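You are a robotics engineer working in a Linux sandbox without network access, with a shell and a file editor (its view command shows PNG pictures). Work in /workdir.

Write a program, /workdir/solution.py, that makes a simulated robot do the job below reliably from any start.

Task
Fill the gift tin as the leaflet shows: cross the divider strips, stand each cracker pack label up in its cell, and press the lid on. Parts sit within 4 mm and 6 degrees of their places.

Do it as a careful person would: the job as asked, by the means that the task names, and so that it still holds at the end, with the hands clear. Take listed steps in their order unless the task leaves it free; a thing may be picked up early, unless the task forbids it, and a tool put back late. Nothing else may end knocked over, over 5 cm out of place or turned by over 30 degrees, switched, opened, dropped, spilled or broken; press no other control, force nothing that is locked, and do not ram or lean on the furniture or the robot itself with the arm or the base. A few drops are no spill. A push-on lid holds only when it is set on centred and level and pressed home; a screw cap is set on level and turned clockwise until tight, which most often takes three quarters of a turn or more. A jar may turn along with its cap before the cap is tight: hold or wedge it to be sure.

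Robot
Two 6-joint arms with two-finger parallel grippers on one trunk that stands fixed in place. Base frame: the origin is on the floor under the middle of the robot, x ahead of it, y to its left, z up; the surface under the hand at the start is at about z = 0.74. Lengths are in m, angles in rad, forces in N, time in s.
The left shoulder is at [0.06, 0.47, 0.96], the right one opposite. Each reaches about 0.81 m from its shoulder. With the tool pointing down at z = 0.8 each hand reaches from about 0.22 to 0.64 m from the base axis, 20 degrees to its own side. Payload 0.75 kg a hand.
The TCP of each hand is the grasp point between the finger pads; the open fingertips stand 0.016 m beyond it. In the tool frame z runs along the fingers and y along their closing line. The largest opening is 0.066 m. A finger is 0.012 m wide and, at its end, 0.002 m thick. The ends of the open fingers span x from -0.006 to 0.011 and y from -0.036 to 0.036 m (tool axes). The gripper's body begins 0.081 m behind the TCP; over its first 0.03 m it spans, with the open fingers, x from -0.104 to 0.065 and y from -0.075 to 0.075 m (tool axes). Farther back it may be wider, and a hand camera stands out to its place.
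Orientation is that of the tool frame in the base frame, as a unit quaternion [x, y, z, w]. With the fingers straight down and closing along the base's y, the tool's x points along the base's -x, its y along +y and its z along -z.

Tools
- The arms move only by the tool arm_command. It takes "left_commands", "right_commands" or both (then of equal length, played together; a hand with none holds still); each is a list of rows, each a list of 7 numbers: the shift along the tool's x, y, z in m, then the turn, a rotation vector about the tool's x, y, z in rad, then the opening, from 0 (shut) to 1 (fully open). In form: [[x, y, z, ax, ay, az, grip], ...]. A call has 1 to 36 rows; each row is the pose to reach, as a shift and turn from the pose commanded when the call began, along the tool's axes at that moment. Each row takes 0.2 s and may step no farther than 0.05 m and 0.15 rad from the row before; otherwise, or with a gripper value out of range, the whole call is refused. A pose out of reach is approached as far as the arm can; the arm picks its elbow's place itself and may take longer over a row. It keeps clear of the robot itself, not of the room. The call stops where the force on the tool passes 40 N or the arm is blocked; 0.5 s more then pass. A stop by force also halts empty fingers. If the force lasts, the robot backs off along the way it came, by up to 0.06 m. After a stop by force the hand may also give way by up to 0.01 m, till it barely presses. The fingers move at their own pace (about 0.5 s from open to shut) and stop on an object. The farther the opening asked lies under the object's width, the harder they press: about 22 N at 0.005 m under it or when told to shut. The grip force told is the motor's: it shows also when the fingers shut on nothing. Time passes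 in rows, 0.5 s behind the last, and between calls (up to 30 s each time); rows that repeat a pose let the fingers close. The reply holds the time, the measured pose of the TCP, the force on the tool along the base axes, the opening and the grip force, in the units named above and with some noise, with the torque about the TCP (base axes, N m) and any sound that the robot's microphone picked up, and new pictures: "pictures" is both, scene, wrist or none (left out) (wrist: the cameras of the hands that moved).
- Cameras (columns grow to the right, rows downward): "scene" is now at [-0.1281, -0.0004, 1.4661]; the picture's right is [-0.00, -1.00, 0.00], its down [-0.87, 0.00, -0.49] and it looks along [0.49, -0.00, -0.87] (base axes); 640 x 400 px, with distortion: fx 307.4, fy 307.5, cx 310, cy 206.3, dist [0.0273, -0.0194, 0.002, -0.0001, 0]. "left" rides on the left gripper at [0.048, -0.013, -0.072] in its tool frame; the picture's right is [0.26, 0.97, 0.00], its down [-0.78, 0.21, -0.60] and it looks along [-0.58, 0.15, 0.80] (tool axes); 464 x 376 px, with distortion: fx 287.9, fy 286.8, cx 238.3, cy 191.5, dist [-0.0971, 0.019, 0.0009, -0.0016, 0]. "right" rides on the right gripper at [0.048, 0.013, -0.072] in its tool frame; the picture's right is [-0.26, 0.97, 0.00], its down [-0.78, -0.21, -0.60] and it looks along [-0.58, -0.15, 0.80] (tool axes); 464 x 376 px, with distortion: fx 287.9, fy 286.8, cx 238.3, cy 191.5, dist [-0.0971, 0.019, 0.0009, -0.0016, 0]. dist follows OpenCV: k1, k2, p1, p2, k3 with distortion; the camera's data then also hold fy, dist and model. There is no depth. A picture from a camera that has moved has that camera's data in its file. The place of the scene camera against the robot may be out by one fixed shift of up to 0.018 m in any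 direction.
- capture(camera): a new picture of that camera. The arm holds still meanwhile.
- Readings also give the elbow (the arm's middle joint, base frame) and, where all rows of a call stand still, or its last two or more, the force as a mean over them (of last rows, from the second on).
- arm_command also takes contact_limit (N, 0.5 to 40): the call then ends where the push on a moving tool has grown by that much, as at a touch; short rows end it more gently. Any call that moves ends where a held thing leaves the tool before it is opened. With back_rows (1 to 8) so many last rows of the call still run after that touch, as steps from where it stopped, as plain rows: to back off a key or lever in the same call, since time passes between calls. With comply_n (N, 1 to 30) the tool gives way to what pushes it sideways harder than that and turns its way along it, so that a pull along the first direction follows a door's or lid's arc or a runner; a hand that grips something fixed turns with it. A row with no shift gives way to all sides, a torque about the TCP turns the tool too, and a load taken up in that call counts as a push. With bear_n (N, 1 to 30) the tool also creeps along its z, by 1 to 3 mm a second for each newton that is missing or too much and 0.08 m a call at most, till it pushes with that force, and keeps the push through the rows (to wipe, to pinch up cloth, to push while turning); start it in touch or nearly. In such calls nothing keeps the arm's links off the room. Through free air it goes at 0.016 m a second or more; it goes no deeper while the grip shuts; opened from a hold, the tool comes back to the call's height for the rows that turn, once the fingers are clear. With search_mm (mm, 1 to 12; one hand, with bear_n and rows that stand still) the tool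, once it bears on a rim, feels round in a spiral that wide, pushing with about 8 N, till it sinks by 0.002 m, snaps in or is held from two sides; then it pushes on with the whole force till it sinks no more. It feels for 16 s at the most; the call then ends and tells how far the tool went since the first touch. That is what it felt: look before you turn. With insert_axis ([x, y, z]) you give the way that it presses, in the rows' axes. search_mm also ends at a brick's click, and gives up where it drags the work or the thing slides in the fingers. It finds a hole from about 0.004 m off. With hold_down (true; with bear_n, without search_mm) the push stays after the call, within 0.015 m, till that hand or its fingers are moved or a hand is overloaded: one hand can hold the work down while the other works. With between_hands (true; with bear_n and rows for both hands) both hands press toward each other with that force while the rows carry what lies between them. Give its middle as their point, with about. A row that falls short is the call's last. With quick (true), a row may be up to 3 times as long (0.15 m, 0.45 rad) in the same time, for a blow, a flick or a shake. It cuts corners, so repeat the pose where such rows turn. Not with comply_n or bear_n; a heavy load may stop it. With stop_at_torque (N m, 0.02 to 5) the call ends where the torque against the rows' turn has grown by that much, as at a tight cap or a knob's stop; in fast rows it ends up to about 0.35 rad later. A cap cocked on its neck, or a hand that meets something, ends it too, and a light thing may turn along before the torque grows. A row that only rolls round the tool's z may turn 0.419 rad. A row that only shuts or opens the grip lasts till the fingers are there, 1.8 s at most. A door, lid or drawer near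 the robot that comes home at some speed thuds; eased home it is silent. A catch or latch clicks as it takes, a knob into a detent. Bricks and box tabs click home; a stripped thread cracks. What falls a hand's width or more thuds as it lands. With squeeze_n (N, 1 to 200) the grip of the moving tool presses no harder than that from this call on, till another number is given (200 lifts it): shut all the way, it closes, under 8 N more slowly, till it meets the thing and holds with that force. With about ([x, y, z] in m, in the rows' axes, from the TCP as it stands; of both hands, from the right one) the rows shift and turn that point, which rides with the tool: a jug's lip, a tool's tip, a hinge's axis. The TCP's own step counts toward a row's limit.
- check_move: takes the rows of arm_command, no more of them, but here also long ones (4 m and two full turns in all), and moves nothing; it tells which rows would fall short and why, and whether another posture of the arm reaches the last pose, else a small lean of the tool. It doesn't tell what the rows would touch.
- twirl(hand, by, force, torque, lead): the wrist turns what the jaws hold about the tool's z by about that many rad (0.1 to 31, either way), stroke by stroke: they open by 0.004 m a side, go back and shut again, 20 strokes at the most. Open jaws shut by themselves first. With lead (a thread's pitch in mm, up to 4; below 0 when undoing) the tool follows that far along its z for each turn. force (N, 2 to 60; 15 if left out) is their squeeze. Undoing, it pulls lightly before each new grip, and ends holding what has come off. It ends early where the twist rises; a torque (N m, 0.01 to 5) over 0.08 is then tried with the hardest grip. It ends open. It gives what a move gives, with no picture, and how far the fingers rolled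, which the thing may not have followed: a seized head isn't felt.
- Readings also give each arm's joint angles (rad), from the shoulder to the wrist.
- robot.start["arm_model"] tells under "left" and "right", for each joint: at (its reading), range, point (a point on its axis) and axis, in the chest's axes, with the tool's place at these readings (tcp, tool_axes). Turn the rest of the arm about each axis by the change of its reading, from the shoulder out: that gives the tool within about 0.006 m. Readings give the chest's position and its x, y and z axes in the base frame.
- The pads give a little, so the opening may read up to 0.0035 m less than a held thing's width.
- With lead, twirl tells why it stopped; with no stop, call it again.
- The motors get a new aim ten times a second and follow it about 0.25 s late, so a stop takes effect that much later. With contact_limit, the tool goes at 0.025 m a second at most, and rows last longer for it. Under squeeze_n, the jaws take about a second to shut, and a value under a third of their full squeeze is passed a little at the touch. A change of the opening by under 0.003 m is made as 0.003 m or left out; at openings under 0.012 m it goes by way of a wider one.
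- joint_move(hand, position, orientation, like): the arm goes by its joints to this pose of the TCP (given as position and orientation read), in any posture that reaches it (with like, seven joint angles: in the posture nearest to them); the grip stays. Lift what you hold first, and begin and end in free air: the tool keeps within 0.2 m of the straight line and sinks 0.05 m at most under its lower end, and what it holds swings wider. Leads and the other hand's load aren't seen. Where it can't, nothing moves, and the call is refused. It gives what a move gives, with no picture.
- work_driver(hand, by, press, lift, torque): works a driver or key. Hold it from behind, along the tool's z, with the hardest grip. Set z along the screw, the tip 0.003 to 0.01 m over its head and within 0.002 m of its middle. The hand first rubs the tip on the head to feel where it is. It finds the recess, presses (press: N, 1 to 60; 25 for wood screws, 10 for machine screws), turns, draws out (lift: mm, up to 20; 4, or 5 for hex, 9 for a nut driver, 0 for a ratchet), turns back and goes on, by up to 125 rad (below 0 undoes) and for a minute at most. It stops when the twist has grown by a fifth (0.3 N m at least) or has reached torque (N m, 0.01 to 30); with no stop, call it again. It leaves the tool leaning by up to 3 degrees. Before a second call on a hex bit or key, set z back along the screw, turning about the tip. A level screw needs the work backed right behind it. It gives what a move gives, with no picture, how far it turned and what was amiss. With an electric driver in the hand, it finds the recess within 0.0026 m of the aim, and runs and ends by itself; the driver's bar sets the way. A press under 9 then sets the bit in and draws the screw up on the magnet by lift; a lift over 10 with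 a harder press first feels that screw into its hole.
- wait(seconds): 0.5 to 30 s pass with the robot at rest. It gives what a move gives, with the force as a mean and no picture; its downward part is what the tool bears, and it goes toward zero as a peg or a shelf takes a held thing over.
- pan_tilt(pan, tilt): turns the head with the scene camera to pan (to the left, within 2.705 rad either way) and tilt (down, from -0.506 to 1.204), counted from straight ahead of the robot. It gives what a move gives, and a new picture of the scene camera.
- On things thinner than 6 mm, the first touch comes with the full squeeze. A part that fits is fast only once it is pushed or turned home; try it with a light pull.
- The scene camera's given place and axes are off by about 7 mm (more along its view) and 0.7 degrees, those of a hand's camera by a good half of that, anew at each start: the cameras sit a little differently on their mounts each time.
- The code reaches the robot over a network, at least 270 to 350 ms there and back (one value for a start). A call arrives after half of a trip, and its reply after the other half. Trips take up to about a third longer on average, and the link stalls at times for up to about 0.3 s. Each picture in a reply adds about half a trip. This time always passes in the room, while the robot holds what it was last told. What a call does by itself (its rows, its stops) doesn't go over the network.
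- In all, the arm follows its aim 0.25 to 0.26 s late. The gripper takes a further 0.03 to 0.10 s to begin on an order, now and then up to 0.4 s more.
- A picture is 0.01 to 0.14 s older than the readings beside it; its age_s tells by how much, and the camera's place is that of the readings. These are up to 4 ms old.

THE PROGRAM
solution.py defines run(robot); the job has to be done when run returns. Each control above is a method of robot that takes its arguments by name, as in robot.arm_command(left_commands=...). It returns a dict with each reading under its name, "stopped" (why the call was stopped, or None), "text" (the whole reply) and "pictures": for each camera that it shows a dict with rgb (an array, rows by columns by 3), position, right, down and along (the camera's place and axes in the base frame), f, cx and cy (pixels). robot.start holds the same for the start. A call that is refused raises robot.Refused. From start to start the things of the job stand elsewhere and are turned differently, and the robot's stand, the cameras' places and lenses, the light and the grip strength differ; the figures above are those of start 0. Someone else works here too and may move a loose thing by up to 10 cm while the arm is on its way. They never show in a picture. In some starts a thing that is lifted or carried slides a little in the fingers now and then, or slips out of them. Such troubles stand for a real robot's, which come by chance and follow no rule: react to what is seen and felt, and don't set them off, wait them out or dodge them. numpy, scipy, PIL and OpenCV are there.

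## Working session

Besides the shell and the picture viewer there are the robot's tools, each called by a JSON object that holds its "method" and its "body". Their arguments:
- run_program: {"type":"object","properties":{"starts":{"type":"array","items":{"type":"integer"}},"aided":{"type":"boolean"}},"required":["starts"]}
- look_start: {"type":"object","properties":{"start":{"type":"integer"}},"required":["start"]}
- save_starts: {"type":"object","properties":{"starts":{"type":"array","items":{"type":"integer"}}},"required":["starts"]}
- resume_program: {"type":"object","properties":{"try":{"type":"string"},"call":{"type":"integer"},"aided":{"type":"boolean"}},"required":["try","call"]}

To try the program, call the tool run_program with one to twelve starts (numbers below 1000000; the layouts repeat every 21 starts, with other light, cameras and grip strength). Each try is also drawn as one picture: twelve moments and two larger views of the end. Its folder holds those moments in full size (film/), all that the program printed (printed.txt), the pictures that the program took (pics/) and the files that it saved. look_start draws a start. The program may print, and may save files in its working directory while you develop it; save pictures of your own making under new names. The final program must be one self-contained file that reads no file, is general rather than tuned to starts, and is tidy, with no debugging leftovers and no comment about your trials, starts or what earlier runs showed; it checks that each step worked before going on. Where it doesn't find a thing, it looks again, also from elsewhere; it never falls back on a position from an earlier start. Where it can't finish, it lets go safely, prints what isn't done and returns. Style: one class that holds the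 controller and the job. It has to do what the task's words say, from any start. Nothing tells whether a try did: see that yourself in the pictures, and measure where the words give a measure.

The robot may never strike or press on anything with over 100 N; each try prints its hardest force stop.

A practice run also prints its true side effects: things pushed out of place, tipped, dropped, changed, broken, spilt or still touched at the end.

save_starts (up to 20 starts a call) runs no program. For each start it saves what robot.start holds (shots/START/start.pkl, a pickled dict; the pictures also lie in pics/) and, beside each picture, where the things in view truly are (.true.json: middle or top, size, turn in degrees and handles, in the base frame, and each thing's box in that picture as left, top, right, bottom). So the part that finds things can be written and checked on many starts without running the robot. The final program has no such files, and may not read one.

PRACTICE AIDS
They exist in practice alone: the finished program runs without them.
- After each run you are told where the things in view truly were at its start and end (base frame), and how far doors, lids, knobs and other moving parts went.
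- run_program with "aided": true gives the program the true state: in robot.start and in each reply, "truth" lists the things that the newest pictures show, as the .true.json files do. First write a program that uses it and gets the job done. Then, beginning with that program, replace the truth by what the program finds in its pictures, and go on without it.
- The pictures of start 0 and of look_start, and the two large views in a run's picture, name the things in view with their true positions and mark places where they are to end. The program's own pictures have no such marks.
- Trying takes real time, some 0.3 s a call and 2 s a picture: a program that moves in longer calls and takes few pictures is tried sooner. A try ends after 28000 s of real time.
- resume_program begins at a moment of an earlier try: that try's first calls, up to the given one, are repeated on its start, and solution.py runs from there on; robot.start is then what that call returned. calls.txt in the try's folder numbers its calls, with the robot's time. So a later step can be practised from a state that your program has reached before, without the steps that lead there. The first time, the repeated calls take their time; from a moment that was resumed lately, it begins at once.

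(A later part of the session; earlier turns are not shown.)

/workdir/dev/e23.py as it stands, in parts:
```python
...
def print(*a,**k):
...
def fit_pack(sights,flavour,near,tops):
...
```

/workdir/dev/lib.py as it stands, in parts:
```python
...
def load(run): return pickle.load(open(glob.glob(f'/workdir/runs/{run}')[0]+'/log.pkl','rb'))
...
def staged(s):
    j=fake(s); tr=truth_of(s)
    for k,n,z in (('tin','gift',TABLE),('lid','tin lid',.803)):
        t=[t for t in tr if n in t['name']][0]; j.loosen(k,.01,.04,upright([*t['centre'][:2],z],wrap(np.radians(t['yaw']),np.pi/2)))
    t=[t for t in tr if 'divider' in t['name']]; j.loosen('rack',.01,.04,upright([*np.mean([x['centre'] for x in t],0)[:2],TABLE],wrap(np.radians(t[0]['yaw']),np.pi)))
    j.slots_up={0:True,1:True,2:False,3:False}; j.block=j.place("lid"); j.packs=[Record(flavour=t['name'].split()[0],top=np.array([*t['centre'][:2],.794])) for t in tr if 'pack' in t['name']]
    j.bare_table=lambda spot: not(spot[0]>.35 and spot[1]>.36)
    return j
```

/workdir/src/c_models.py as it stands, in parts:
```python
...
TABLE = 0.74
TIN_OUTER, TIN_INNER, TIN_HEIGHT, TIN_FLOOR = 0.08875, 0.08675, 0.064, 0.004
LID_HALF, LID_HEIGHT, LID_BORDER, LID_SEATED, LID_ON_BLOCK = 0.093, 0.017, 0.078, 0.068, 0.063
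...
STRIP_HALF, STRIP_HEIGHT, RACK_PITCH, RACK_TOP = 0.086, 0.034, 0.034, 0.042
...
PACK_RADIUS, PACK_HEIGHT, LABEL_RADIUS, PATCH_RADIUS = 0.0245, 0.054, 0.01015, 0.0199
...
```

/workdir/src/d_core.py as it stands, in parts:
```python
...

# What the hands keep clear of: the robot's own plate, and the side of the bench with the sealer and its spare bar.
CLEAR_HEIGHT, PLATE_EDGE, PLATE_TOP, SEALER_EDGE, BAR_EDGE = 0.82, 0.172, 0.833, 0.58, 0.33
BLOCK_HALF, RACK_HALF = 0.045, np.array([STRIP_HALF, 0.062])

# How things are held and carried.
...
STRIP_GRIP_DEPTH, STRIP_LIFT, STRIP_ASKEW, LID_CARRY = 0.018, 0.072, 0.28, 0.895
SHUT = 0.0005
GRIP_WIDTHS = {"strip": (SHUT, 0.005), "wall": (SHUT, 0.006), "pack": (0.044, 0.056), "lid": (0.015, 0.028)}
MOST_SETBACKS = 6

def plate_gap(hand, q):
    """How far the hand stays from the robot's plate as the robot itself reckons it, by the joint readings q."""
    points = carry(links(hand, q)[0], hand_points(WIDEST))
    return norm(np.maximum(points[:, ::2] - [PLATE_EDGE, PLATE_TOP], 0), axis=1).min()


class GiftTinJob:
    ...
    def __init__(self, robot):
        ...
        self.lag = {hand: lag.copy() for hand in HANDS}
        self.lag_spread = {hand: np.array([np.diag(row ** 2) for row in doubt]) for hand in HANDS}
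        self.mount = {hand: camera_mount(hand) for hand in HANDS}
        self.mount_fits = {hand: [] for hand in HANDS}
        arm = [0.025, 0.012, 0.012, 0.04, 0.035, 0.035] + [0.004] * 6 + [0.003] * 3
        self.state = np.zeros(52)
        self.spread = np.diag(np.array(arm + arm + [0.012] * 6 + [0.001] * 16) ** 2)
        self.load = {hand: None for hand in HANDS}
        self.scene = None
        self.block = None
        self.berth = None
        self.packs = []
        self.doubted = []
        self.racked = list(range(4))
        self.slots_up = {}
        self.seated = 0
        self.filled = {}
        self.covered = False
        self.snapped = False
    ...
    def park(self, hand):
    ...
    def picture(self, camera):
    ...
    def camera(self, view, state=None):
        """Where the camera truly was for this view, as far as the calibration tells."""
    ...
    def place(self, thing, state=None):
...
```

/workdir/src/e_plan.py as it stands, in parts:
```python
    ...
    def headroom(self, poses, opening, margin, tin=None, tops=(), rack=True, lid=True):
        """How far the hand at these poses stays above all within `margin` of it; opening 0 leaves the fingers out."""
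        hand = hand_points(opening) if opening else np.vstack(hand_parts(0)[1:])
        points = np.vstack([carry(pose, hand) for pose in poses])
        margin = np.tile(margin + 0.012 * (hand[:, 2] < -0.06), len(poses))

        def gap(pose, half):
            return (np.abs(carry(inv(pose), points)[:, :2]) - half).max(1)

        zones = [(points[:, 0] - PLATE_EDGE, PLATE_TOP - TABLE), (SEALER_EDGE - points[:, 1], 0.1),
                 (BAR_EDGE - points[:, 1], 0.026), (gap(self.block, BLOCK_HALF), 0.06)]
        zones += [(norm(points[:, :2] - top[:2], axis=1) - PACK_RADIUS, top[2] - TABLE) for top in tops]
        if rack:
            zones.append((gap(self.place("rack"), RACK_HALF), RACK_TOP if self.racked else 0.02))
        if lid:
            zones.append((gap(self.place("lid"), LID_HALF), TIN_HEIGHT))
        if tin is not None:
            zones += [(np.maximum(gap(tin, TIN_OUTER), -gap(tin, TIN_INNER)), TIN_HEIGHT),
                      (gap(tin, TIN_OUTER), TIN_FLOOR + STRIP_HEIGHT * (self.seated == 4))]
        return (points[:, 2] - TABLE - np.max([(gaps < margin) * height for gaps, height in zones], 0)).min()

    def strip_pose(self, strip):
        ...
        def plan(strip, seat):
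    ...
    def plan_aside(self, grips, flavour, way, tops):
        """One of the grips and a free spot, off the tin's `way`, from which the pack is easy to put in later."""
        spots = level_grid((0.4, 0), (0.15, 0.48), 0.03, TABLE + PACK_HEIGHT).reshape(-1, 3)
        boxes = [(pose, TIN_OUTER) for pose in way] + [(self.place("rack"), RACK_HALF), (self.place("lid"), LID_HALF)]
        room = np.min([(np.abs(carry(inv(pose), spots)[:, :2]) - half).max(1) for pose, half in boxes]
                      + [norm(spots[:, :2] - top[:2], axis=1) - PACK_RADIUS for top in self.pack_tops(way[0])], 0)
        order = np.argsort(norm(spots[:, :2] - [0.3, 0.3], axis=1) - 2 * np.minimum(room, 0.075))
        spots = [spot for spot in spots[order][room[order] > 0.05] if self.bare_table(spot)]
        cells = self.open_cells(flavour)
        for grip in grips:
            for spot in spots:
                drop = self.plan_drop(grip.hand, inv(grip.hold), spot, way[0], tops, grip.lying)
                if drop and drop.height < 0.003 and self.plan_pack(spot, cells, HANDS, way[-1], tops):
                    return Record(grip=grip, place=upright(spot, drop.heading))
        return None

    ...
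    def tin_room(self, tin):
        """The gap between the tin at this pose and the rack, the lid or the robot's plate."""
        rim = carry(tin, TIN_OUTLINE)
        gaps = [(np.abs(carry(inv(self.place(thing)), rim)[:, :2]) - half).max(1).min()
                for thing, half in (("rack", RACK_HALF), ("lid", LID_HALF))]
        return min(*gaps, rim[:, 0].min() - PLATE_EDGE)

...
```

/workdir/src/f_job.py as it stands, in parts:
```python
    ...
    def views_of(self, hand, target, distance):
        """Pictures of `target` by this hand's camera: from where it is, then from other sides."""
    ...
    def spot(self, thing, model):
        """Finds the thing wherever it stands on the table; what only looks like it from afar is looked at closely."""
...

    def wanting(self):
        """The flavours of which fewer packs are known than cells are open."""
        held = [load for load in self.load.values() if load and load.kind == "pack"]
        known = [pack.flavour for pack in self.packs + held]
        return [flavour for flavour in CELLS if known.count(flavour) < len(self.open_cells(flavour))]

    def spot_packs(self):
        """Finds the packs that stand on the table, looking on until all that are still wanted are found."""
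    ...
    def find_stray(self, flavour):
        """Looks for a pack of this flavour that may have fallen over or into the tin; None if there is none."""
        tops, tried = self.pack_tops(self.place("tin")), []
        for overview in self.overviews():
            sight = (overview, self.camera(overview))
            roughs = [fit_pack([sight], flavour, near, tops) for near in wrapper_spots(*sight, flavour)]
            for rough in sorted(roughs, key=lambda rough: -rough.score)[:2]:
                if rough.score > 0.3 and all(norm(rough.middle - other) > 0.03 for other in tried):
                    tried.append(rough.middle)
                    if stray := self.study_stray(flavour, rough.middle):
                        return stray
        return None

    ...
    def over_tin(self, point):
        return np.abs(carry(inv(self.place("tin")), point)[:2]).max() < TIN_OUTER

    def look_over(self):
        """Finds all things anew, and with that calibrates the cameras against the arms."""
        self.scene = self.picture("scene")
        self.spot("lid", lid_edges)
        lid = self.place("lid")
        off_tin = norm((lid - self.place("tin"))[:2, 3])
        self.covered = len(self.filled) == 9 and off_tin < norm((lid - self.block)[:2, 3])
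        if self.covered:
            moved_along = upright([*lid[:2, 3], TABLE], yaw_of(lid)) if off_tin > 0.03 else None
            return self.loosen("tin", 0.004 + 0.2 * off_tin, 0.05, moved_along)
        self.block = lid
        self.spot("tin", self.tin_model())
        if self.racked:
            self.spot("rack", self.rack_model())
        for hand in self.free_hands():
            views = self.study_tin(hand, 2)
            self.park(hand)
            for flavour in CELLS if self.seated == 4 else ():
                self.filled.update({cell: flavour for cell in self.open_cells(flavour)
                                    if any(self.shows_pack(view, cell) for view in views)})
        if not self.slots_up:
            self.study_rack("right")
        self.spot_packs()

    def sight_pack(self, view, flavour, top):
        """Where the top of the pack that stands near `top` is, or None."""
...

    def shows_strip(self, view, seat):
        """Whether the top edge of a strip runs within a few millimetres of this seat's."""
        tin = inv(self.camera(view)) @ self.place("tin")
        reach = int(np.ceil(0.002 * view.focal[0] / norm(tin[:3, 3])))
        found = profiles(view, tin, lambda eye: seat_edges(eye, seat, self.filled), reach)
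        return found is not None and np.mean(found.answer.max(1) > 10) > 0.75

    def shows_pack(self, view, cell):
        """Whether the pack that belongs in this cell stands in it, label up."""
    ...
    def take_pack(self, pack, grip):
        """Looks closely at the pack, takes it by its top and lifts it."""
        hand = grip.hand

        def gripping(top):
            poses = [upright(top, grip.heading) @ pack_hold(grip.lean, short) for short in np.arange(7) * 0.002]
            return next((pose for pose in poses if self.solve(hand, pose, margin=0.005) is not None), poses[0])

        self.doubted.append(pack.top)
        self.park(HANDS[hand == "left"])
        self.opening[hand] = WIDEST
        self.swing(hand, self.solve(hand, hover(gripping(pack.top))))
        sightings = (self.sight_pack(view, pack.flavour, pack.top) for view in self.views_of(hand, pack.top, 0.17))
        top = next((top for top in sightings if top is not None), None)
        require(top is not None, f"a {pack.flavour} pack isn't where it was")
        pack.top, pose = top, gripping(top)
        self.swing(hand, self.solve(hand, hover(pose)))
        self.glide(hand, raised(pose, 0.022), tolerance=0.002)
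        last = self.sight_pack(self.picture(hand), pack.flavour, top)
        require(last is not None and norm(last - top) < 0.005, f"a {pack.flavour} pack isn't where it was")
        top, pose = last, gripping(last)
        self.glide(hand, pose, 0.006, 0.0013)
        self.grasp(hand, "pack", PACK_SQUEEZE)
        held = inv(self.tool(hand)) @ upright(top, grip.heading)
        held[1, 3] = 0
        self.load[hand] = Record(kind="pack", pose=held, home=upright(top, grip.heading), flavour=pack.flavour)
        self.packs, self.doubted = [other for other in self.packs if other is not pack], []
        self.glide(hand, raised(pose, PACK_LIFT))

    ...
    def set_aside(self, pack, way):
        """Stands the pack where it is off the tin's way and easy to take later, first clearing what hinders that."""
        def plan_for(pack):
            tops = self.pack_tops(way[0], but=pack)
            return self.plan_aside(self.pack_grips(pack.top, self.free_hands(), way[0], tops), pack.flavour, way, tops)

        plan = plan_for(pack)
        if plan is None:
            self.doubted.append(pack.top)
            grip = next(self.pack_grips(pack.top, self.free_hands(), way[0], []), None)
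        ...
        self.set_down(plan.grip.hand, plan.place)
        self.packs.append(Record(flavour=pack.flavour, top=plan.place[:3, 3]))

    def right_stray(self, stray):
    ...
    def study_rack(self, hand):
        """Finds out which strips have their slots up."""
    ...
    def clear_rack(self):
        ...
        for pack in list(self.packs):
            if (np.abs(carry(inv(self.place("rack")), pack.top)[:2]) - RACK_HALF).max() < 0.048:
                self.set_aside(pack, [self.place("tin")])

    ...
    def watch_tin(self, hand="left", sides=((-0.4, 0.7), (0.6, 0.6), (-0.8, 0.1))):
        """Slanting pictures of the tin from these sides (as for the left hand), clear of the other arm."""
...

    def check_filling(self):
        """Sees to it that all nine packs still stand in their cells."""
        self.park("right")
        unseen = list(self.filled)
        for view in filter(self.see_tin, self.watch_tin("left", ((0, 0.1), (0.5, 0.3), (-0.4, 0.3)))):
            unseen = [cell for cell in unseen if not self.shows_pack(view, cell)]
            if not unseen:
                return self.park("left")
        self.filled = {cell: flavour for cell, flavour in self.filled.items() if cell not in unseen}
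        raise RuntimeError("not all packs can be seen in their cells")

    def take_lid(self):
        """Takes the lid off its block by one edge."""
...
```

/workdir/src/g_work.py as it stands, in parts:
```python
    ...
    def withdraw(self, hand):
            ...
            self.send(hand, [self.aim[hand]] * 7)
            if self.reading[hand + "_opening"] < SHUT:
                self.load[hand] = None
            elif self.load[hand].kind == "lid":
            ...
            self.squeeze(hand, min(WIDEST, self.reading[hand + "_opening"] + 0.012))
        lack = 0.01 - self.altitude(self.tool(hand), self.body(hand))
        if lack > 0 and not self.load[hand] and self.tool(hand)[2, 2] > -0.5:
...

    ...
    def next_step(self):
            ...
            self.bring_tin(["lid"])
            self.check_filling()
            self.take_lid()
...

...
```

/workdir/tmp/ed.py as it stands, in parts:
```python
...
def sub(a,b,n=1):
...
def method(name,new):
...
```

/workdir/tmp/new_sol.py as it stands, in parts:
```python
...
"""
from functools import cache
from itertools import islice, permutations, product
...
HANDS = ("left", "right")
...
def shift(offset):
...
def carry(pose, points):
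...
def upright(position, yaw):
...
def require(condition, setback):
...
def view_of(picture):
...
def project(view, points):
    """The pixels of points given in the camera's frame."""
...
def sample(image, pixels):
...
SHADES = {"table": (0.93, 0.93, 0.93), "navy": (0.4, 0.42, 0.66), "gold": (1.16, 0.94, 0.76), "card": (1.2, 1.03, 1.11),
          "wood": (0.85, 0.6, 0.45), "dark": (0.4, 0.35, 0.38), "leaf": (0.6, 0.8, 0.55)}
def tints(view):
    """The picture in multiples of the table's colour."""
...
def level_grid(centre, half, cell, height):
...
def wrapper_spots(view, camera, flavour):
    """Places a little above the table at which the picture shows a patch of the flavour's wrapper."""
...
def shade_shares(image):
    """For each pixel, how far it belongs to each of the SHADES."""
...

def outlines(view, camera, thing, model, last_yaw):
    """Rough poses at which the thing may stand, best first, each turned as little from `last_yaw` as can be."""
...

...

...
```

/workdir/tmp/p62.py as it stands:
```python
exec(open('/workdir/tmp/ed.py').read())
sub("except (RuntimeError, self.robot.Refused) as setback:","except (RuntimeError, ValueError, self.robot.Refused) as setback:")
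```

View /workdir/tmp/a.png

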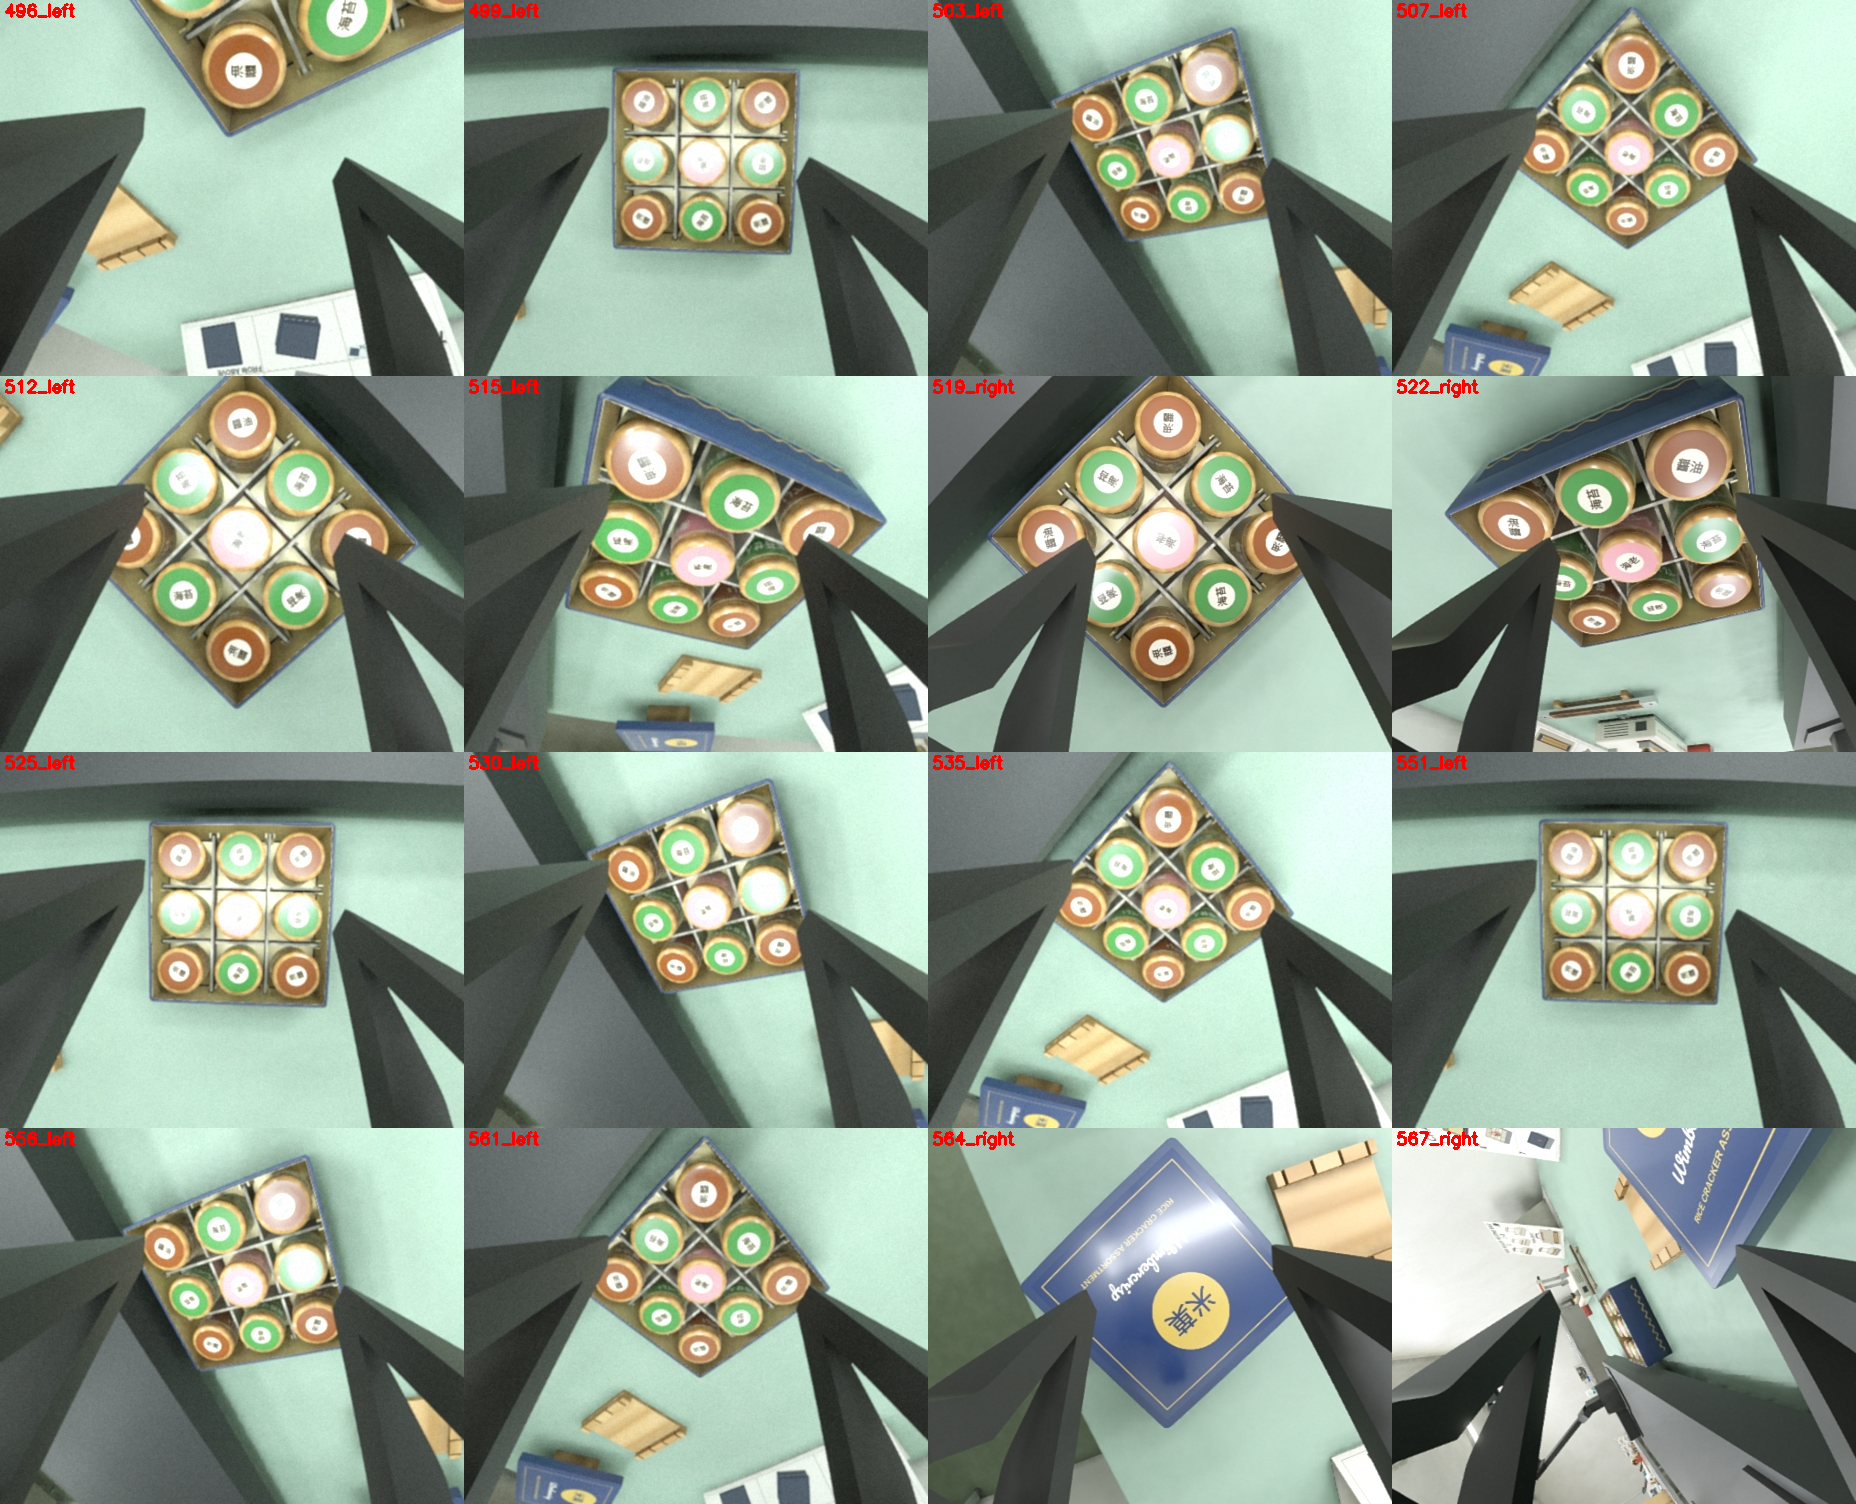

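```bash
cd /workdir; cat tmp/ed.py; cat > tmp/p63.py <<'E'
exec(open('/workdir/tmp/ed.py').read())
sub('''# What the hands keep clear of: the robot's own plate, and the side of the bench with the sealer and its spare bar.
CLEAR_HEIGHT, PLATE_EDGE, PLATE_TOP, SEALER_EDGE, BAR_EDGE = 0.82, 0.172, 0.833, 0.58, 0.33
BLOCK_HALF, RACK_HALF = 0.045, np.array([STRIP_HALF, 0.062])
''','''# What the hands keep clear of. The sealer's spare bar, its body and its raised press are boxes
# given as (middle, half size, height) from the middle of that bar.
CLEAR_HEIGHT, PLATE_EDGE, PLATE_TOP = 0.82, 0.172, 0.833
BLOCK_HALF, RACK_HALF = 0.045, np.array([STRIP_HALF, 0.062])
SEALER = [((0, 0, 0), (0.145, 0.045), 0.026), ((0, 0.28, 0), (0.11, 0.18), 0.1), ((0.15, 0.28, 0), (0.17, 0.15), 0.3)]
''')
sub('''SHUT = 0.0005
''','''SHUT = 0.0009
''')
sub('''        self.scene = None
''','''        self.scene = None
        self.bar = None
''')
method('altitude','''    def skyline(self, points, margin):
        """How high above the table the robot's plate and the sealer stand within `margin` of each point."""
        zones = [(points[:, 0] - PLATE_EDGE, PLATE_TOP - TABLE)]
        if self.bar is not None:
            zones += [(box_gap(points, self.bar @ shift(middle), half), height) for middle, half, height in SEALER]
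        return np.max([(gaps < margin) * height for gaps, height in zones], 0)

    def altitude(self, pose, body):
        """How far the body at `pose` stays above the height that clears all things on the table."""
        points = carry(pose, body)
        return (points[:, 2] - np.maximum(CLEAR_HEIGHT, TABLE + 0.017 + self.skyline(points, 0.01))).min()
''')
sub('''def plate_gap(hand, q):''','''def box_gap(points, pose, half):
    """How far, seen from above, the points lie outside a box that stands at `pose`."""
    return (np.abs(carry(inv(pose), points)[..., :2]) - half).max(-1)


def plate_gap(hand, q):''')
sub('''
        def gap(pose, half):
            return (np.abs(carry(inv(pose), points)[:, :2]) - half).max(1)

        zones = [(points[:, 0] - PLATE_EDGE, PLATE_TOP - TABLE), (SEALER_EDGE - points[:, 1], 0.1),
                 (BAR_EDGE - points[:, 1], 0.026), (gap(self.block, BLOCK_HALF), 0.06)]
''','''        gap = partial(box_gap, points)
        zones = [(gap(self.block, BLOCK_HALF), 0.06)]
''')
sub('''        return (points[:, 2] - TABLE - np.max([(gaps < margin) * height for gaps, height in zones], 0)).min()
''','''        heights = [self.skyline(points, margin)] + [(gaps < margin) * height for gaps, height in zones]
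        return (points[:, 2] - TABLE - np.max(heights, 0)).min()
''')
sub('from functools import cache','from functools import cache, partial')
sub('''.reshape(-1, 3)
        boxes = [(pose, TIN_OUTER)''','''.reshape(-1, 3)
        spots = spots[self.skyline(spots, 0.045) == 0]
        boxes = [(pose, TIN_OUTER)''')
sub('''[(np.abs(carry(inv(pose), spots)[:, :2]) - half).max(1) for pose, half in boxes]''','''[box_gap(spots, pose, half) for pose, half in boxes]''')
sub('''        gaps = [(np.abs(carry(inv(self.place(thing)), rim)[:, :2]) - half).max(1).min()
                for thing, half in (("rack", RACK_HALF), ("lid", LID_HALF))]
''','''        gaps = [box_gap(rim, self.place(thing), half).min() for thing, half in (("rack", RACK_HALF), ("lid", LID_HALF))]
''')
sub('''        return np.abs(carry(inv(self.place("tin")), point)[:2]).max() < TIN_OUTER
''','''        return box_gap(point, self.place("tin"), TIN_OUTER) < 0
''')
sub('''(np.abs(carry(inv(self.place("rack")), pack.top)[:2]) - RACK_HALF).max() < 0.048''','''box_gap(pack.top, self.place("rack"), RACK_HALF) < 0.048''')
sub('''            roughs = [fit_pack([sight], flavour, near, tops) for near in wrapper_spots(*sight, flavour)]
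''','''            spots = [near for near in wrapper_spots(*sight, flavour) if self.skyline(near[None], 0) < 0.05]
            roughs = [fit_pack([sight], flavour, near, tops) for near in spots]
''')
sub('''        self.scene = self.picture("scene")
''','''        self.scene = self.picture("scene")
        if self.bar is None:
            self.bar = find_bar(self.scene, self.camera(self.scene))
''')
sub('''def outlines(view''','''def find_bar(view, camera):
    """The pose of the sealer's spare bar, a long brown stripe that points away from the robot; None if none shows."""
    cell, shares = 0.004, shade_shares(tints(view))
    brown = shares @ np.array([shade in ("wood", "dark") for shade in SHADES], np.float32)
    grid = level_grid((0.55, 0.48), (0.24, 0.22), cell, TABLE + 0.022)
    x, y = np.abs(np.moveaxis(level_grid((0, 0), 0.11, cell, 0)[..., :2], -1, 0))
    stripe, sides = (x < 0.105) & (y < 0.009), (x < 0.105) & (abs(y - 0.03) < 0.009)
    scores = cv2.filter2D(sample(brown, project(view, carry(inv(camera), grid))), -1,
                          stripe / stripe.sum() - sides / sides.sum(), borderType=cv2.BORDER_CONSTANT)
    return next((upright([*grid[place][:2], TABLE], 0) for _, place in peaks(scores, grid, 0.5, 0.03)), None)


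def outlines(view''')
sub('''    def shows_strip(self''','''    def locate_pack(self, hand, flavour, near):
        """Where this hand's camera finds the top of the pack that should stand at `near`."""
        sightings = (self.sight_pack(view, flavour, near) for view in self.views_of(hand, near, 0.17))
        top = next((top for top in sightings if top is not None), None)
        require(top is not None, f"a {flavour} pack doesn't stand where it should")
        return top

    def shows_strip(self''')
sub('''        sightings = (self.sight_pack(view, pack.flavour, pack.top) for view in self.views_of(hand, pack.top, 0.17))
        top = next((top for top in sightings if top is not None), None)
        require(top is not None, f"a {pack.flavour} pack isn't where it was")
        pack.top, pose = top, gripping(top)
''','''        pack.top = top = self.locate_pack(hand, pack.flavour, pack.top)
        pose = gripping(top)
''')
sub('''        self.packs.append(Record(flavour=pack.flavour, top=plan.place[:3, 3]))
''','''        pack.top = self.locate_pack(plan.grip.hand, pack.flavour, plan.place[:3, 3])
        self.packs.append(pack)
''')
method('check_filling','''    def check_filling(self):
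        """Sees to it that all nine packs still stand in their cells; slanting views show those that glare."""
        unseen = list(self.filled)
        for hand in HANDS:
            self.park(HANDS[hand == "left"])
            for view in filter(self.see_tin, self.watch_tin(hand, ((0, 0.1), (-0.6, 0.6), (0.5, 0.3), (0, 0.9)))):
                unseen = [cell for cell in unseen if not self.shows_pack(view, cell)]
                if not unseen:
                    return self.park(hand)
        self.filled = {cell: flavour for cell, flavour in self.filled.items() if cell not in unseen}
        raise RuntimeError("not all packs can be seen in their cells")
''')
sub('''            if self.reading[hand + "_opening"] < SHUT:
''','''            if self.reading[hand + "_opening"] < (PACK_RADIUS if self.load[hand].kind == "pack" else SHUT):
''')
E
python3 tmp/p63.py; grep -n "^HANDS" src/*.py
cat > dev/bars.py <<'E'
exec(open('/workdir/dev/lib.py').read())
import collections
R=collections.defaultdict(list)
_p=peaks
def peaks(scores,grid,least,apart):
    f=_p(scores,grid,0.05,0.03); b=f[0]; o=[s for s,pl in f if abs(grid[pl][1]-grid[b[1]][1])>0.03]
    S.append((b[0],o[0] if o else 0)); return _p(scores,grid,least,apart)
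for f in sorted(glob.glob('/workdir/runs/0[2-5]*_start*/pics/004_scene.png')):
    S=[]; d=json.load(open(f[:-3]+'json')); d['rgb']=np.array(Image.open(f).convert('RGB')); v=view_of(d)
    b=find_bar(v,v.stated); s=int(f.split('_start')[1].split('/')[0])
    R[s%21].append((*(b[:2,3]*1000 if b is not None else (np.nan,np.nan)),*np.multiply(S[0],100)))
for k,v in sorted(R.items()):
    v=np.array(v); print(k,len(v),'x',v[:,0].min(),v[:,0].max(),'y',v[:,1].min(),v[:,1].max(),'score %.0f..%.0f rival %.0f'%(v[:,2].min(),v[:,2].max(),v[:,3].max()))
E
time python3 dev/bars.py
```

```text
import glob,re
def _files(): return sorted(glob.glob('/workdir/src/*.py'))
def sub(a,b,n=1):
    hits=[(p,open(p).read()) for p in _files() if a in open(p).read()]; c=sum(s.count(a) for _,s in hits)
    if c==0 or (n and c!=n): print('SUB FAILED',c,repr(a[:90])); return
    for p,s in hits: open(p,'w').write(s.replace(a,b))
def method(name,new):
    hits=[(p,s) for p in _files() for s in [open(p).read()] if re.search(r'^ {0,4}def '+name+r'\(',s,re.M)]
    if len(hits)!=1: print('METHOD FAILED',name,len(hits)); return
    p,s=hits[0]; i=re.search(r'^ {0,4}def '+name+r'\(',s,re.M).start(); ind=len(s[i:])-len(s[i:].lstrip(' ')); lines=s[i:].split('\n'); k=1
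    while k<len(lines) and (not lines[k].strip() or len(lines[k])-len(lines[k].lstrip(' '))>ind): k+=1
    while not lines[k-1].strip(): k-=1
    rest='\n'.join(lines[k:])
    open(p,'w').write(s[:i]+(new.strip('\n')+'\n'+rest if new.strip() else rest.lstrip('\n')))
src/a_geometry.py:18:HANDS = ("left", "right")
0 6 x 526.0 554.0 y 488.0 508.0 score 59..81 rival 20
1 7 x nan nan y nan nan score 35..82 rival 37
2 7 x nan nan y nan nan score 43..81 rival 43
3 6 x nan nan y nan nan score 40..81 rival 22
4 5 x 522.0 542.0 y 380.0 416.0 score 74..85 rival 24
5 6 x nan nan y nan nan score 31..83 rival 33
6 5 x nan nan y nan nan score 27..82 rival 29
7 5 x 514.0 538.0 y 368.0 420.0 score 68..82 rival 43
8 5 x 494.00000000000006 534.0 y 388.0 399.99999999999994 score 58..82 rival 22
9 4 x nan nan y nan nan score 33..83 rival 28
10 5 x 530.0 554.0 y 399.99999999999994 420.0 score 72..84 rival 28
11 4 x nan nan y nan nan score 30..83 rival 32
12 3 x nan nan y nan nan score 31..74 rival 27
13 4 x 534.0 546.0 y 488.0 512.0 score 52..81 rival 33
14 3 x 526.0 554.0 y 392.0 408.0 score 77..81 rival 19
15 5 x 582.0000000000001 594.0000000000001 y 440.0 463.99999999999994 score 56..83 rival 20
16 6 x 526.0 546.0 y 580.0 628.0 score 67..76 rival 47
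17 3 x nan nan y nan nan score 39..82 rival 27
18 4 x 522.0 546.0 y 480.0 500.0 score 57..81 rival 35
19 4 x nan nan y nan nan score 28..74 rival 26
20 7 x 502.0 546.0 y 376.0 416.0 score 67..83 rival 27
real	0m9.665s
user	0m9.493s
sys	0m0.124s
```

```bash
cd /workdir; cat > tmp/p64.py <<'E'
exec(open('/workdir/tmp/ed.py').read())
method('find_bar','''def find_bar(view, camera):
    """The pose of the sealer's spare bar, a long dark stripe that points away from the robot; None if none shows."""
    cell, green = 0.004, np.clip(tints(view)[..., 1], 0.5, 0.9)
    grid = level_grid((0.55, 0.48), (0.24, 0.22), cell, TABLE + 0.022)
    x, y = np.abs(np.moveaxis(level_grid((0, 0), 0.11, cell, 0)[..., :2], -1, 0))
    stripe, sides = (x < 0.105) & (y < 0.007), (x < 0.105) & (abs(y - 0.03) < 0.009)
    scores = cv2.filter2D(sample(green, project(view, carry(inv(camera), grid))), -1,
                          sides / sides.sum() - stripe / stripe.sum())
    return next((upright([*grid[place][:2], TABLE], 0) for _, place in peaks(scores, grid, 0.17, 0.03)), None)
''')
sub('''        if self.bar is None:
            self.bar = find_bar(self.scene, self.camera(self.scene))
''','''        self.spot_bar()
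''')
sub('''            self.study_rack("right")
        self.spot_packs()''','''            self.study_rack("right")
        self.spot_bar()
        self.spot_packs()''')
sub('''    def wanting(self):''','''    def spot_bar(self):
        """Places the sealer by its spare bar, as well as the head's camera is calibrated by now."""
        bar = find_bar(self.scene, self.camera(self.scene))
        self.bar = self.bar if bar is None else bar

    def wanting(self):''')
E
python3 tmp/p64.py; sed -i 's/_p(scores,grid,0.05,0.03)/_p(scores,grid,0.01,0.03)/; s#runs/0\[2-5\]\*_start\*/pics/004_scene.png#runs/0[2-5]*_start*/pics/*_scene.png#; s/    S=\[\]; d=/    if f.split("\/")[-1][:3] in ("000","001"): continue\n    S=[]; d=/' dev/bars.py; time python3 dev/bars.py
```

```text
0 16 x 526.0 550.0 y 484.0 500.0 score 27..28 rival 18
1 20 x 526.0 550.0 y 496.0 524.0 score 26..29 rival 18
2 26 x 502.0 534.0 y 468.0 520.0 score 26..28 rival 24
3 20 x 518.0 546.0 y 384.0 399.99999999999994 score 27..31 rival 19
4 22 x 522.0 538.0 y 376.0 412.0 score 28..31 rival 19
5 34 x 514.0 554.0 y 476.0 504.0 score 26..29 rival 19
6 11 x 506.0 546.0 y 480.0 508.0 score 26..29 rival 17
7 12 x 506.0 534.0 y 364.0 416.0 score 27..30 rival 20
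8 26 x 506.0 530.0 y 380.0 392.0 score 28..31 rival 20
9 15 x 526.0 550.0 y 380.0 416.0 score 28..30 rival 18
10 29 x 526.0 546.0 y 392.0 412.0 score 28..30 rival 18
11 9 x 558.0 598.0000000000001 y 339.99999999999994 360.0 score 29..30 rival 19
12 6 x 518.0 526.0 y 528.0 559.9999999999999 score 24..26 rival 16
13 17 x 530.0 546.0 y 480.0 508.0 score 27..29 rival 18
14 8 x 514.0 554.0 y 384.0 403.99999999999994 score 30..31 rival 17
15 24 x 582.0000000000001 590.0000000000001 y 436.0 459.99999999999994 score 28..29 rival 19
16 19 x 526.0 546.0 y 572.0 624.0 score 24..25 rival 24
17 9 x 498.00000000000006 538.0 y 392.0 399.99999999999994 score 29..30 rival 19
18 26 x 514.0 546.0 y 476.0 496.0 score 27..29 rival 19
19 34 x 514.0 534.0 y 428.0 443.99999999999994 score 25..28 rival 19
20 30 x 498.00000000000006 550.0 y 368.0 412.0 score 26..30 rival 19
real	0m8.743s
user	0m7.885s
sys	0m0.104s
```

```bash
cd /workdir; cat > tmp/p65.py <<'E'
exec(open('/workdir/tmp/ed.py').read())
method('find_bar','''def find_bar(view, camera):
    """The pose of the sealer's spare bar, a long dark stripe that points away from the robot; None if none shows."""
    grid = level_grid((0.55, 0.48), (0.24, 0.24), 0.004, TABLE + 0.02)
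    green = cv2.blur(sample(np.clip(tints(view)[..., 1], 0.5, 0.9), project(view, carry(inv(camera), grid))), (3, 1))
    ridge = np.minimum(np.roll(green, 6, 1), np.roll(green, -6, 1)) - green
    scores = cv2.blur(np.maximum(ridge, 0), (1, 53), borderType=cv2.BORDER_CONSTANT)
    return next((upright([*grid[place][:2], TABLE], 0) for _, place in peaks(scores, grid, 0.13, 0.03)), None)
''')
E
python3 tmp/p65.py;  time python3 dev/bars.py
```

```text
0 16 x 522.0 562.0 y 484.0 716.0 score 14..17 rival 14
1 20 x nan nan y nan nan score 13..16 rival 12
2 26 x nan nan y nan nan score 13..17 rival 13
3 20 x 514.0 562.0 y 384.0 399.99999999999994 score 16..22 rival 12
4 22 x 530.0 666.0 y 376.0 716.0 score 16..19 rival 17
5 34 x nan nan y nan nan score 13..17 rival 14
6 11 x 510.0 554.0 y 480.0 512.0 score 14..19 rival 15
7 12 x 514.0 546.0 y 364.0 416.0 score 14..19 rival 15
8 26 x 518.0 542.0 y 384.0 392.0 score 17..21 rival 13
9 15 x 542.0 562.0 y 380.0 416.0 score 17..21 rival 15
10 29 x 534.0 562.0 y 392.0 416.0 score 15..20 rival 11
11 9 x 562.0 606.0000000000001 y 339.99999999999994 360.0 score 17..20 rival 13
12 6 x 530.0 570.0000000000001 y 564.0 720.0 score 13..18 rival 15
13 17 x 514.0 590.0000000000001 y 480.0 716.0 score 14..17 rival 13
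14 8 x 526.0 562.0 y 384.0 403.99999999999994 score 20..22 rival 12
15 24 x 594.0000000000001 602.0000000000001 y 436.0 459.99999999999994 score 14..20 rival 11
16 19 x nan nan y nan nan score 11..26 rival 13
17 9 x 506.0 550.0 y 392.0 399.99999999999994 score 16..21 rival 13
18 26 x 530.0 554.0 y 476.0 708.0 score 13..18 rival 15
19 34 x nan nan y nan nan score 11..15 rival 12
20 30 x 502.0 686.0 y 372.0 716.0 score 14..20 rival 17
real	0m6.829s
user	0m6.975s
sys	0m0.052s
```

```bash
cd /workdir; cat > tmp/t.py <<'E'
exec(open('/workdir/dev/lib.py').read())
import collections
V=collections.defaultdict(list)
for f in sorted(glob.glob('/workdir/runs/0[2-5]*_start*/pics/*_scene.png')):
    if f.split("/")[-1][:3] in ("000","001"): continue
    d=json.load(open(f[:-3]+'json')); d['rgb']=np.array(Image.open(f).convert('RGB')); v=view_of(d); s=int(f.split('_start')[1].split('/')[0])%21
    grid = level_grid((0.55, 0.48), (0.24, 0.26), 0.004, TABLE + 0.02)
    V[s].append(sample(tints(v), project(v, carry(inv(v.stated), grid))))
pickle.dump(dict(V),open('/workdir/tmp/V.pkl','wb'))
YB=dict(enumerate([505,505,505,405,405,505,505,405,405,405,405,355,555,505,405,455,605,405,505,455,405]))
for k in (0,2,11,16): print(k,(np.median(V[k][0][35:80,:,1],0)*100).astype(int)[(YB[k]-220)//4-14:(YB[k]-220)//4+14])
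for name,lo,hi,side,w in (('a',.5,.9,8,3),('b',.5,.8,8,3),('c',.45,.8,7,3),('d',.5,.8,9,3),('e',.55,.8,8,5),('f',.55,.8,7,1)):
    out=[]
    for k in V:
        for t in V[k]:
            g=cv2.blur(np.clip(t[...,1],lo,hi).astype(np.float32),(w,1))
            r=np.minimum(g[:,:-2*side],g[:,2*side:])-g[:,side:-side]
            sc=cv2.blur(np.maximum(r,0),(1,53),borderType=cv2.BORDER_CONSTANT).max(0)/(hi-lo); y=220+4*(side+np.arange(len(sc)))
            m=abs(y-YB[k])<45; out.append((sc[m].max(),sc[~m&(y<640)].max(),k))
    o=np.array(out); print(name,'min %.2f rival %.2f ratio %.2f'%(o[:,0].min(),o[:,1].max(),(o[:,0]/o[:,1]).min()),o[o[:,0].argmin(),2])
E
python3 tmp/t.py
```

```text
0 [ 92  87  80  74  68  64  59  65  41  55  55  43  40  45  57  91 103 102 103 105 106 106 106 106 105 105 104 103]
2 [ 69  65  58  60  54  44  59  45  38  42  57  85 103 105 106 107 107 108 109 109 109 108 107 105 103 103 101  99]
11 [105 103 103 102 100  98  96  93  88  82  74  68  64  60  62  46  57  51  40  39  45  60  89  98  99 101 102 103]
16 [ 95  97  97  96  94  89  85  81  75  70  66  62  61  64  43  53  54  44  40  44  59  85 103 105 105 105 106 106]
a min 0.53 rival 0.78 ratio 0.96 16.0
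b min 0.61 rival 0.76 ratio 1.02 16.0
c min 0.50 rival 0.58 ratio 1.10 16.0
d min 0.66 rival 0.78 ratio 1.04 12.0
e min 0.58 rival 0.72 ratio 1.06 16.0
f min 0.51 rival 0.85 ratio 0.83 16.0
```

```bash
cd /workdir; cat > tmp/t.py <<'E'
exec(open('/workdir/dev/lib.py').read())
V=pickle.load(open('/workdir/tmp/V.pkl','rb'))
YB=dict(enumerate([505,505,505,405,405,505,505,405,405,405,405,355,555,505,405,455,605,405,505,455,405]))
for k in (0,2,11,16): t=V[k][0][35:80]; print(k,(np.median(t[...,0]/t[...,1],0)*100).astype(int)[(YB[k]-220)//4-14:(YB[k]-220)//4+14])
for lo,hi,side,w,ch in product((1.05,1.2),(1.3,1.45),(6,7),(3,),(1,2)):
    out=[]
    for k in V:
        for t in V[k]:
            g=cv2.blur(np.clip(t[...,0]/(t[...,ch]+1e-3),lo,hi).astype(np.float32),(w,1))
            r=-np.maximum(g[:,:-2*side],g[:,2*side:])+g[:,side:-side]
            sc=cv2.blur(np.maximum(r,0),(1,53),borderType=cv2.BORDER_CONSTANT).max(0)/(hi-lo); y=220+4*(side+np.arange(len(sc)))
            m=abs(y-YB[k])<45; out.append((sc[m].max(),sc[~m&(y<660)].max(),k))
    o=np.array(out); print(lo,hi,side,ch,'min %.2f rival %.2f ratio %.2f'%(o[:,0].min(),o[:,1].max(),(o[:,0]/o[:,1]).min()),o[o[:,0].argmin(),2])
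E
python3 tmp/t.py
```

```text
0 [ 99  98  98  97  98 101 108 112 127 136 139 139 137 139 129 112 103 101 100 101 100 101 100 101 101 101 100 100]
2 [ 97  98 104 110 117 138 142 145 142 143 137 116 104 100 100 100 100 100 100 100 100 100 100 100 100  99 100  99]
11 [100 100 100 100 100  99  99  99  99  98  98  97  98 100 108 126 139 144 143 143 144 131 111 102 100 100 100 100]
16 [102 100 100  99  99  98  98  98  97  98 102 109 113 116 129 137 139 142 141 140 129 115 105 101 100 100 100 100]
1.05 1.3 6 1 min 0.65 rival 0.23 ratio 3.34 16.0
1.05 1.3 6 2 min 0.39 rival 0.32 ratio 1.80 16.0
1.05 1.3 7 1 min 0.72 rival 0.30 ratio 2.67 16.0
1.05 1.3 7 2 min 0.59 rival 0.37 ratio 1.90 16.0
1.05 1.45 6 1 min 0.56 rival 0.28 ratio 2.58 12.0
1.05 1.45 6 2 min 0.48 rival 0.31 ratio 2.23 16.0
1.05 1.45 7 1 min 0.59 rival 0.34 ratio 2.07 6.0
1.05 1.45 7 2 min 0.63 rival 0.35 ratio 2.13 16.0
1.2 1.3 6 1 min 0.74 rival 0.40 ratio 2.04 17.0
1.2 1.3 6 2 min 0.47 rival 0.38 ratio 1.86 16.0
1.2 1.3 7 1 min 0.74 rival 0.40 ratio 2.02 16.0
1.2 1.3 7 2 min 0.65 rival 0.43 ratio 1.83 16.0
1.2 1.45 6 1 min 0.45 rival 0.35 ratio 1.95 6.0
1.2 1.45 6 2 min 0.57 rival 0.35 ratio 2.01 16.0
1.2 1.45 7 1 min 0.46 rival 0.41 ratio 1.55 6.0
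1.2 1.45 7 2 min 0.67 rival 0.40 ratio 1.87 16.0/workdir/tmp/t.py:13: RuntimeWarning: divide by zero encountered in divide
  o=np.array(out); print(lo,hi,side,ch,'min %.2f rival %.2f ratio %.2f'%(o[:,0].min(),o[:,1].max(),(o[:,0]/o[:,1]).min()),o[o[:,0].argmin(),2])
```

```bash
cd /workdir; cat > tmp/p66.py <<'E'
exec(open('/workdir/tmp/ed.py').read())
method('find_bar','''def find_bar(view, camera):
    """The pose of the sealer's spare bar, a long brown stripe that points away from the robot; None if none shows."""
    grid = level_grid((0.55, 0.48), (0.24, 0.22), 0.004, TABLE + 0.02)
    colours = sample(tints(view), project(view, carry(inv(camera), grid)))
    brown = cv2.blur(np.clip(4 * (colours[..., 0] / (colours[..., 1] + 0.001) - 1.05), 0, 1), (3, 1))
    ridge = brown[:, 6:-6] - np.maximum(brown[:, :-12], brown[:, 12:])
    scores, grid = cv2.blur(np.maximum(ridge, 0), (1, 53), borderType=cv2.BORDER_CONSTANT), grid[:, 6:-6]
    return next((upright([*grid[place][:2], TABLE], 0) for _, place in peaks(scores, grid, 0.45, 0.03)), None)
''')
E
python3 tmp/p66.py;  python3 dev/bars.py; python3 - <<'E'
s=open('/workdir/dev/lib.py').read()
s=s.replace("    j.bare_table=lambda spot: not(spot[0]>.35 and spot[1]>.36)\n","    j.bare_table=lambda spot: True\n    j.bar=upright([.58 if s%21 in (11,15) else .53,[505,505,505,405,405,505,505,405,405,405,405,355,555,505,405,455,605,405,505,455,405][s%21]/1000,TABLE],0)\n")
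open('/workdir/dev/lib.py','w').write(s)
E
cat dev/dry.py
```

```text
0 16 x 546.0 574.0000000000001 y 492.0 508.0 score 72..77 rival 9
1 20 x 522.0 570.0000000000001 y 504.0 532.0 score 73..76 rival 19
2 26 x 494.00000000000006 554.0 y 476.0 524.0 score 71..76 rival 17
3 20 x 526.0 570.0000000000001 y 392.0 408.0 score 76..80 rival 10
4 22 x 538.0 558.0 y 384.0 420.0 score 75..80 rival 9
5 34 x 510.0 578.0000000000001 y 480.0 512.0 score 73..76 rival 11
6 11 x 498.00000000000006 566.0000000000001 y 484.0 516.0 score 71..77 rival 18
7 12 x 490.00000000000006 558.0 y 372.0 424.0 score 76..79 rival 9
8 26 x 506.0 550.0 y 388.0 399.99999999999994 score 76..82 rival 0
9 15 x 550.0 570.0000000000001 y 388.0 424.0 score 76..79 rival 6
10 29 x 546.0 574.0000000000001 y 399.99999999999994 424.0 score 75..79 rival 18
11 9 x 558.0 618.0000000000001 y 348.0 368.0 score 77..80 rival 0
12 6 x 514.0 542.0 y 536.0 555.9999999999999 score 69..73 rival 14
13 17 x 534.0 570.0000000000001 y 488.0 516.0 score 72..78 rival 16
14 8 x 518.0 574.0000000000001 y 392.0 412.0 score 76..78 rival 8
15 24 x 582.0000000000001 610.0000000000001 y 443.99999999999994 463.99999999999994 score 75..80 rival 10
16 19 x 510.0 566.0000000000001 y 580.0 628.0 score 65..69 rival 17
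17 9 x 534.0 562.0 y 399.99999999999994 408.0 score 74..78 rival 13
18 26 x 514.0 566.0000000000001 y 484.0 504.0 score 71..78 rival 17
19 34 x 526.0 554.0 y 436.0 451.99999999999994 score 74..77 rival 13
20 30 x 490.00000000000006 570.0000000000001 y 376.0 420.0 score 76..79 rival 0
# dry.py STARTS SEEDS: the job's planning alone, with the moves left out
exec(open('/workdir/dev/lib.py').read())
import time
def dry(s,seed):
    j=staged(s); R=np.random.default_rng(seed*100+s); story=[]
    if seed:
        j.state[:30]=R.normal(size=30)*np.sqrt(np.diag(j.spread)[:30]); d=R.normal(size=2)*.004
        for k in ('tin','rack','lid'): j.state[SLOTS[k]]+=np.r_[d+R.normal(size=2)*.0015,0,R.normal()*.01]
        for p in j.packs: p.top[:2]+=d+R.normal(size=2)*.002
        j.slots_up=dict(zip(range(4),R.permutation([True,True,False,False])))
    j.block=j.place('lid')
    def take_pack(pack,grip):
        j.load[grip.hand]=Record(kind='pack',pose=inv(grip.hold),flavour=pack.flavour); j.packs=[o for o in j.packs if o is not pack]; story.append(f'{grip.hand[0]}{grip.lean:.1f}')
    def set_down(hand,place):
        j.load[hand]=None; story[-1]+='A'
    def check_filling(): pass
    def lay_lid(): pass
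    def lower_pack(hand):
        tin=j.place('tin'); load=j.load[hand]
        drops=[(c,j.plan_drop(hand,load.pose,j.cell_top(c,tin),tin,j.pack_tops(tin))) for c in j.open_cells(load.flavour)]
        require(any(d for _,d in drops),'cell out of reach'); c,d=min(((c,d) for c,d in drops if d),key=lambda e:e[1].cost)
        j.filled[c]=load.flavour; j.load[hand]=None; story[-1]+=f'^{d.height*1000:.0f}'
    def drag_tin(drag,way):
        j.loosen('tin',.001,.01,way[-1]@upright([*R.normal(size=2)*.004,0],R.normal()*.03)); j.berth=way[-1]; story.append(f'DRAG{drag.hand[0]}{drag.cost:.1f}({way[-1][0,3]*1000:.0f},{way[-1][1,3]*1000:.0f},{yaw_of(way[-1]):.1f})')
    def set_strip():
        choice=next((c for c in (j.plan_strips(j.place('tin'),n) for n in (4,1)) if c.strips),None); require(choice,'strip out of reach')
        j.racked.remove(choice.strips[0]); j.seated+=1; story.append(f'S{choice.plans[0].cost:.1f}'+'n'*(choice.plans[0].opening<.02)+'h'*int(choice.plans[0].hold[2,3]>-.003))
    def take_lid():
        p=j.plan_lid(j.place('tin')); require(p,'lid out of reach'); j.closed=True; story.append(f'L{p.cost:.1f}')
    for f in (take_pack,set_down,check_filling,lay_lid,lower_pack,drag_tin,set_strip,take_lid): setattr(j,f.__name__,f)
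    j.park=lambda h:None; t=time.time()
    try:
        for n in range(60):
            if j.closed: break
            j.next_step()
    except RuntimeError as e: story.append('FAIL '+str(e))
    if not j.closed or VERBOSE: print(s,seed,'ok' if j.closed else 'NOT',f'{time.time()-t:.0f}s',' '.join(story),flush=True)
VERBOSE=len(sys.argv)>3
for seed in eval(sys.argv[2]):
    for s in eval(sys.argv[1]): dry(s,seed)
```

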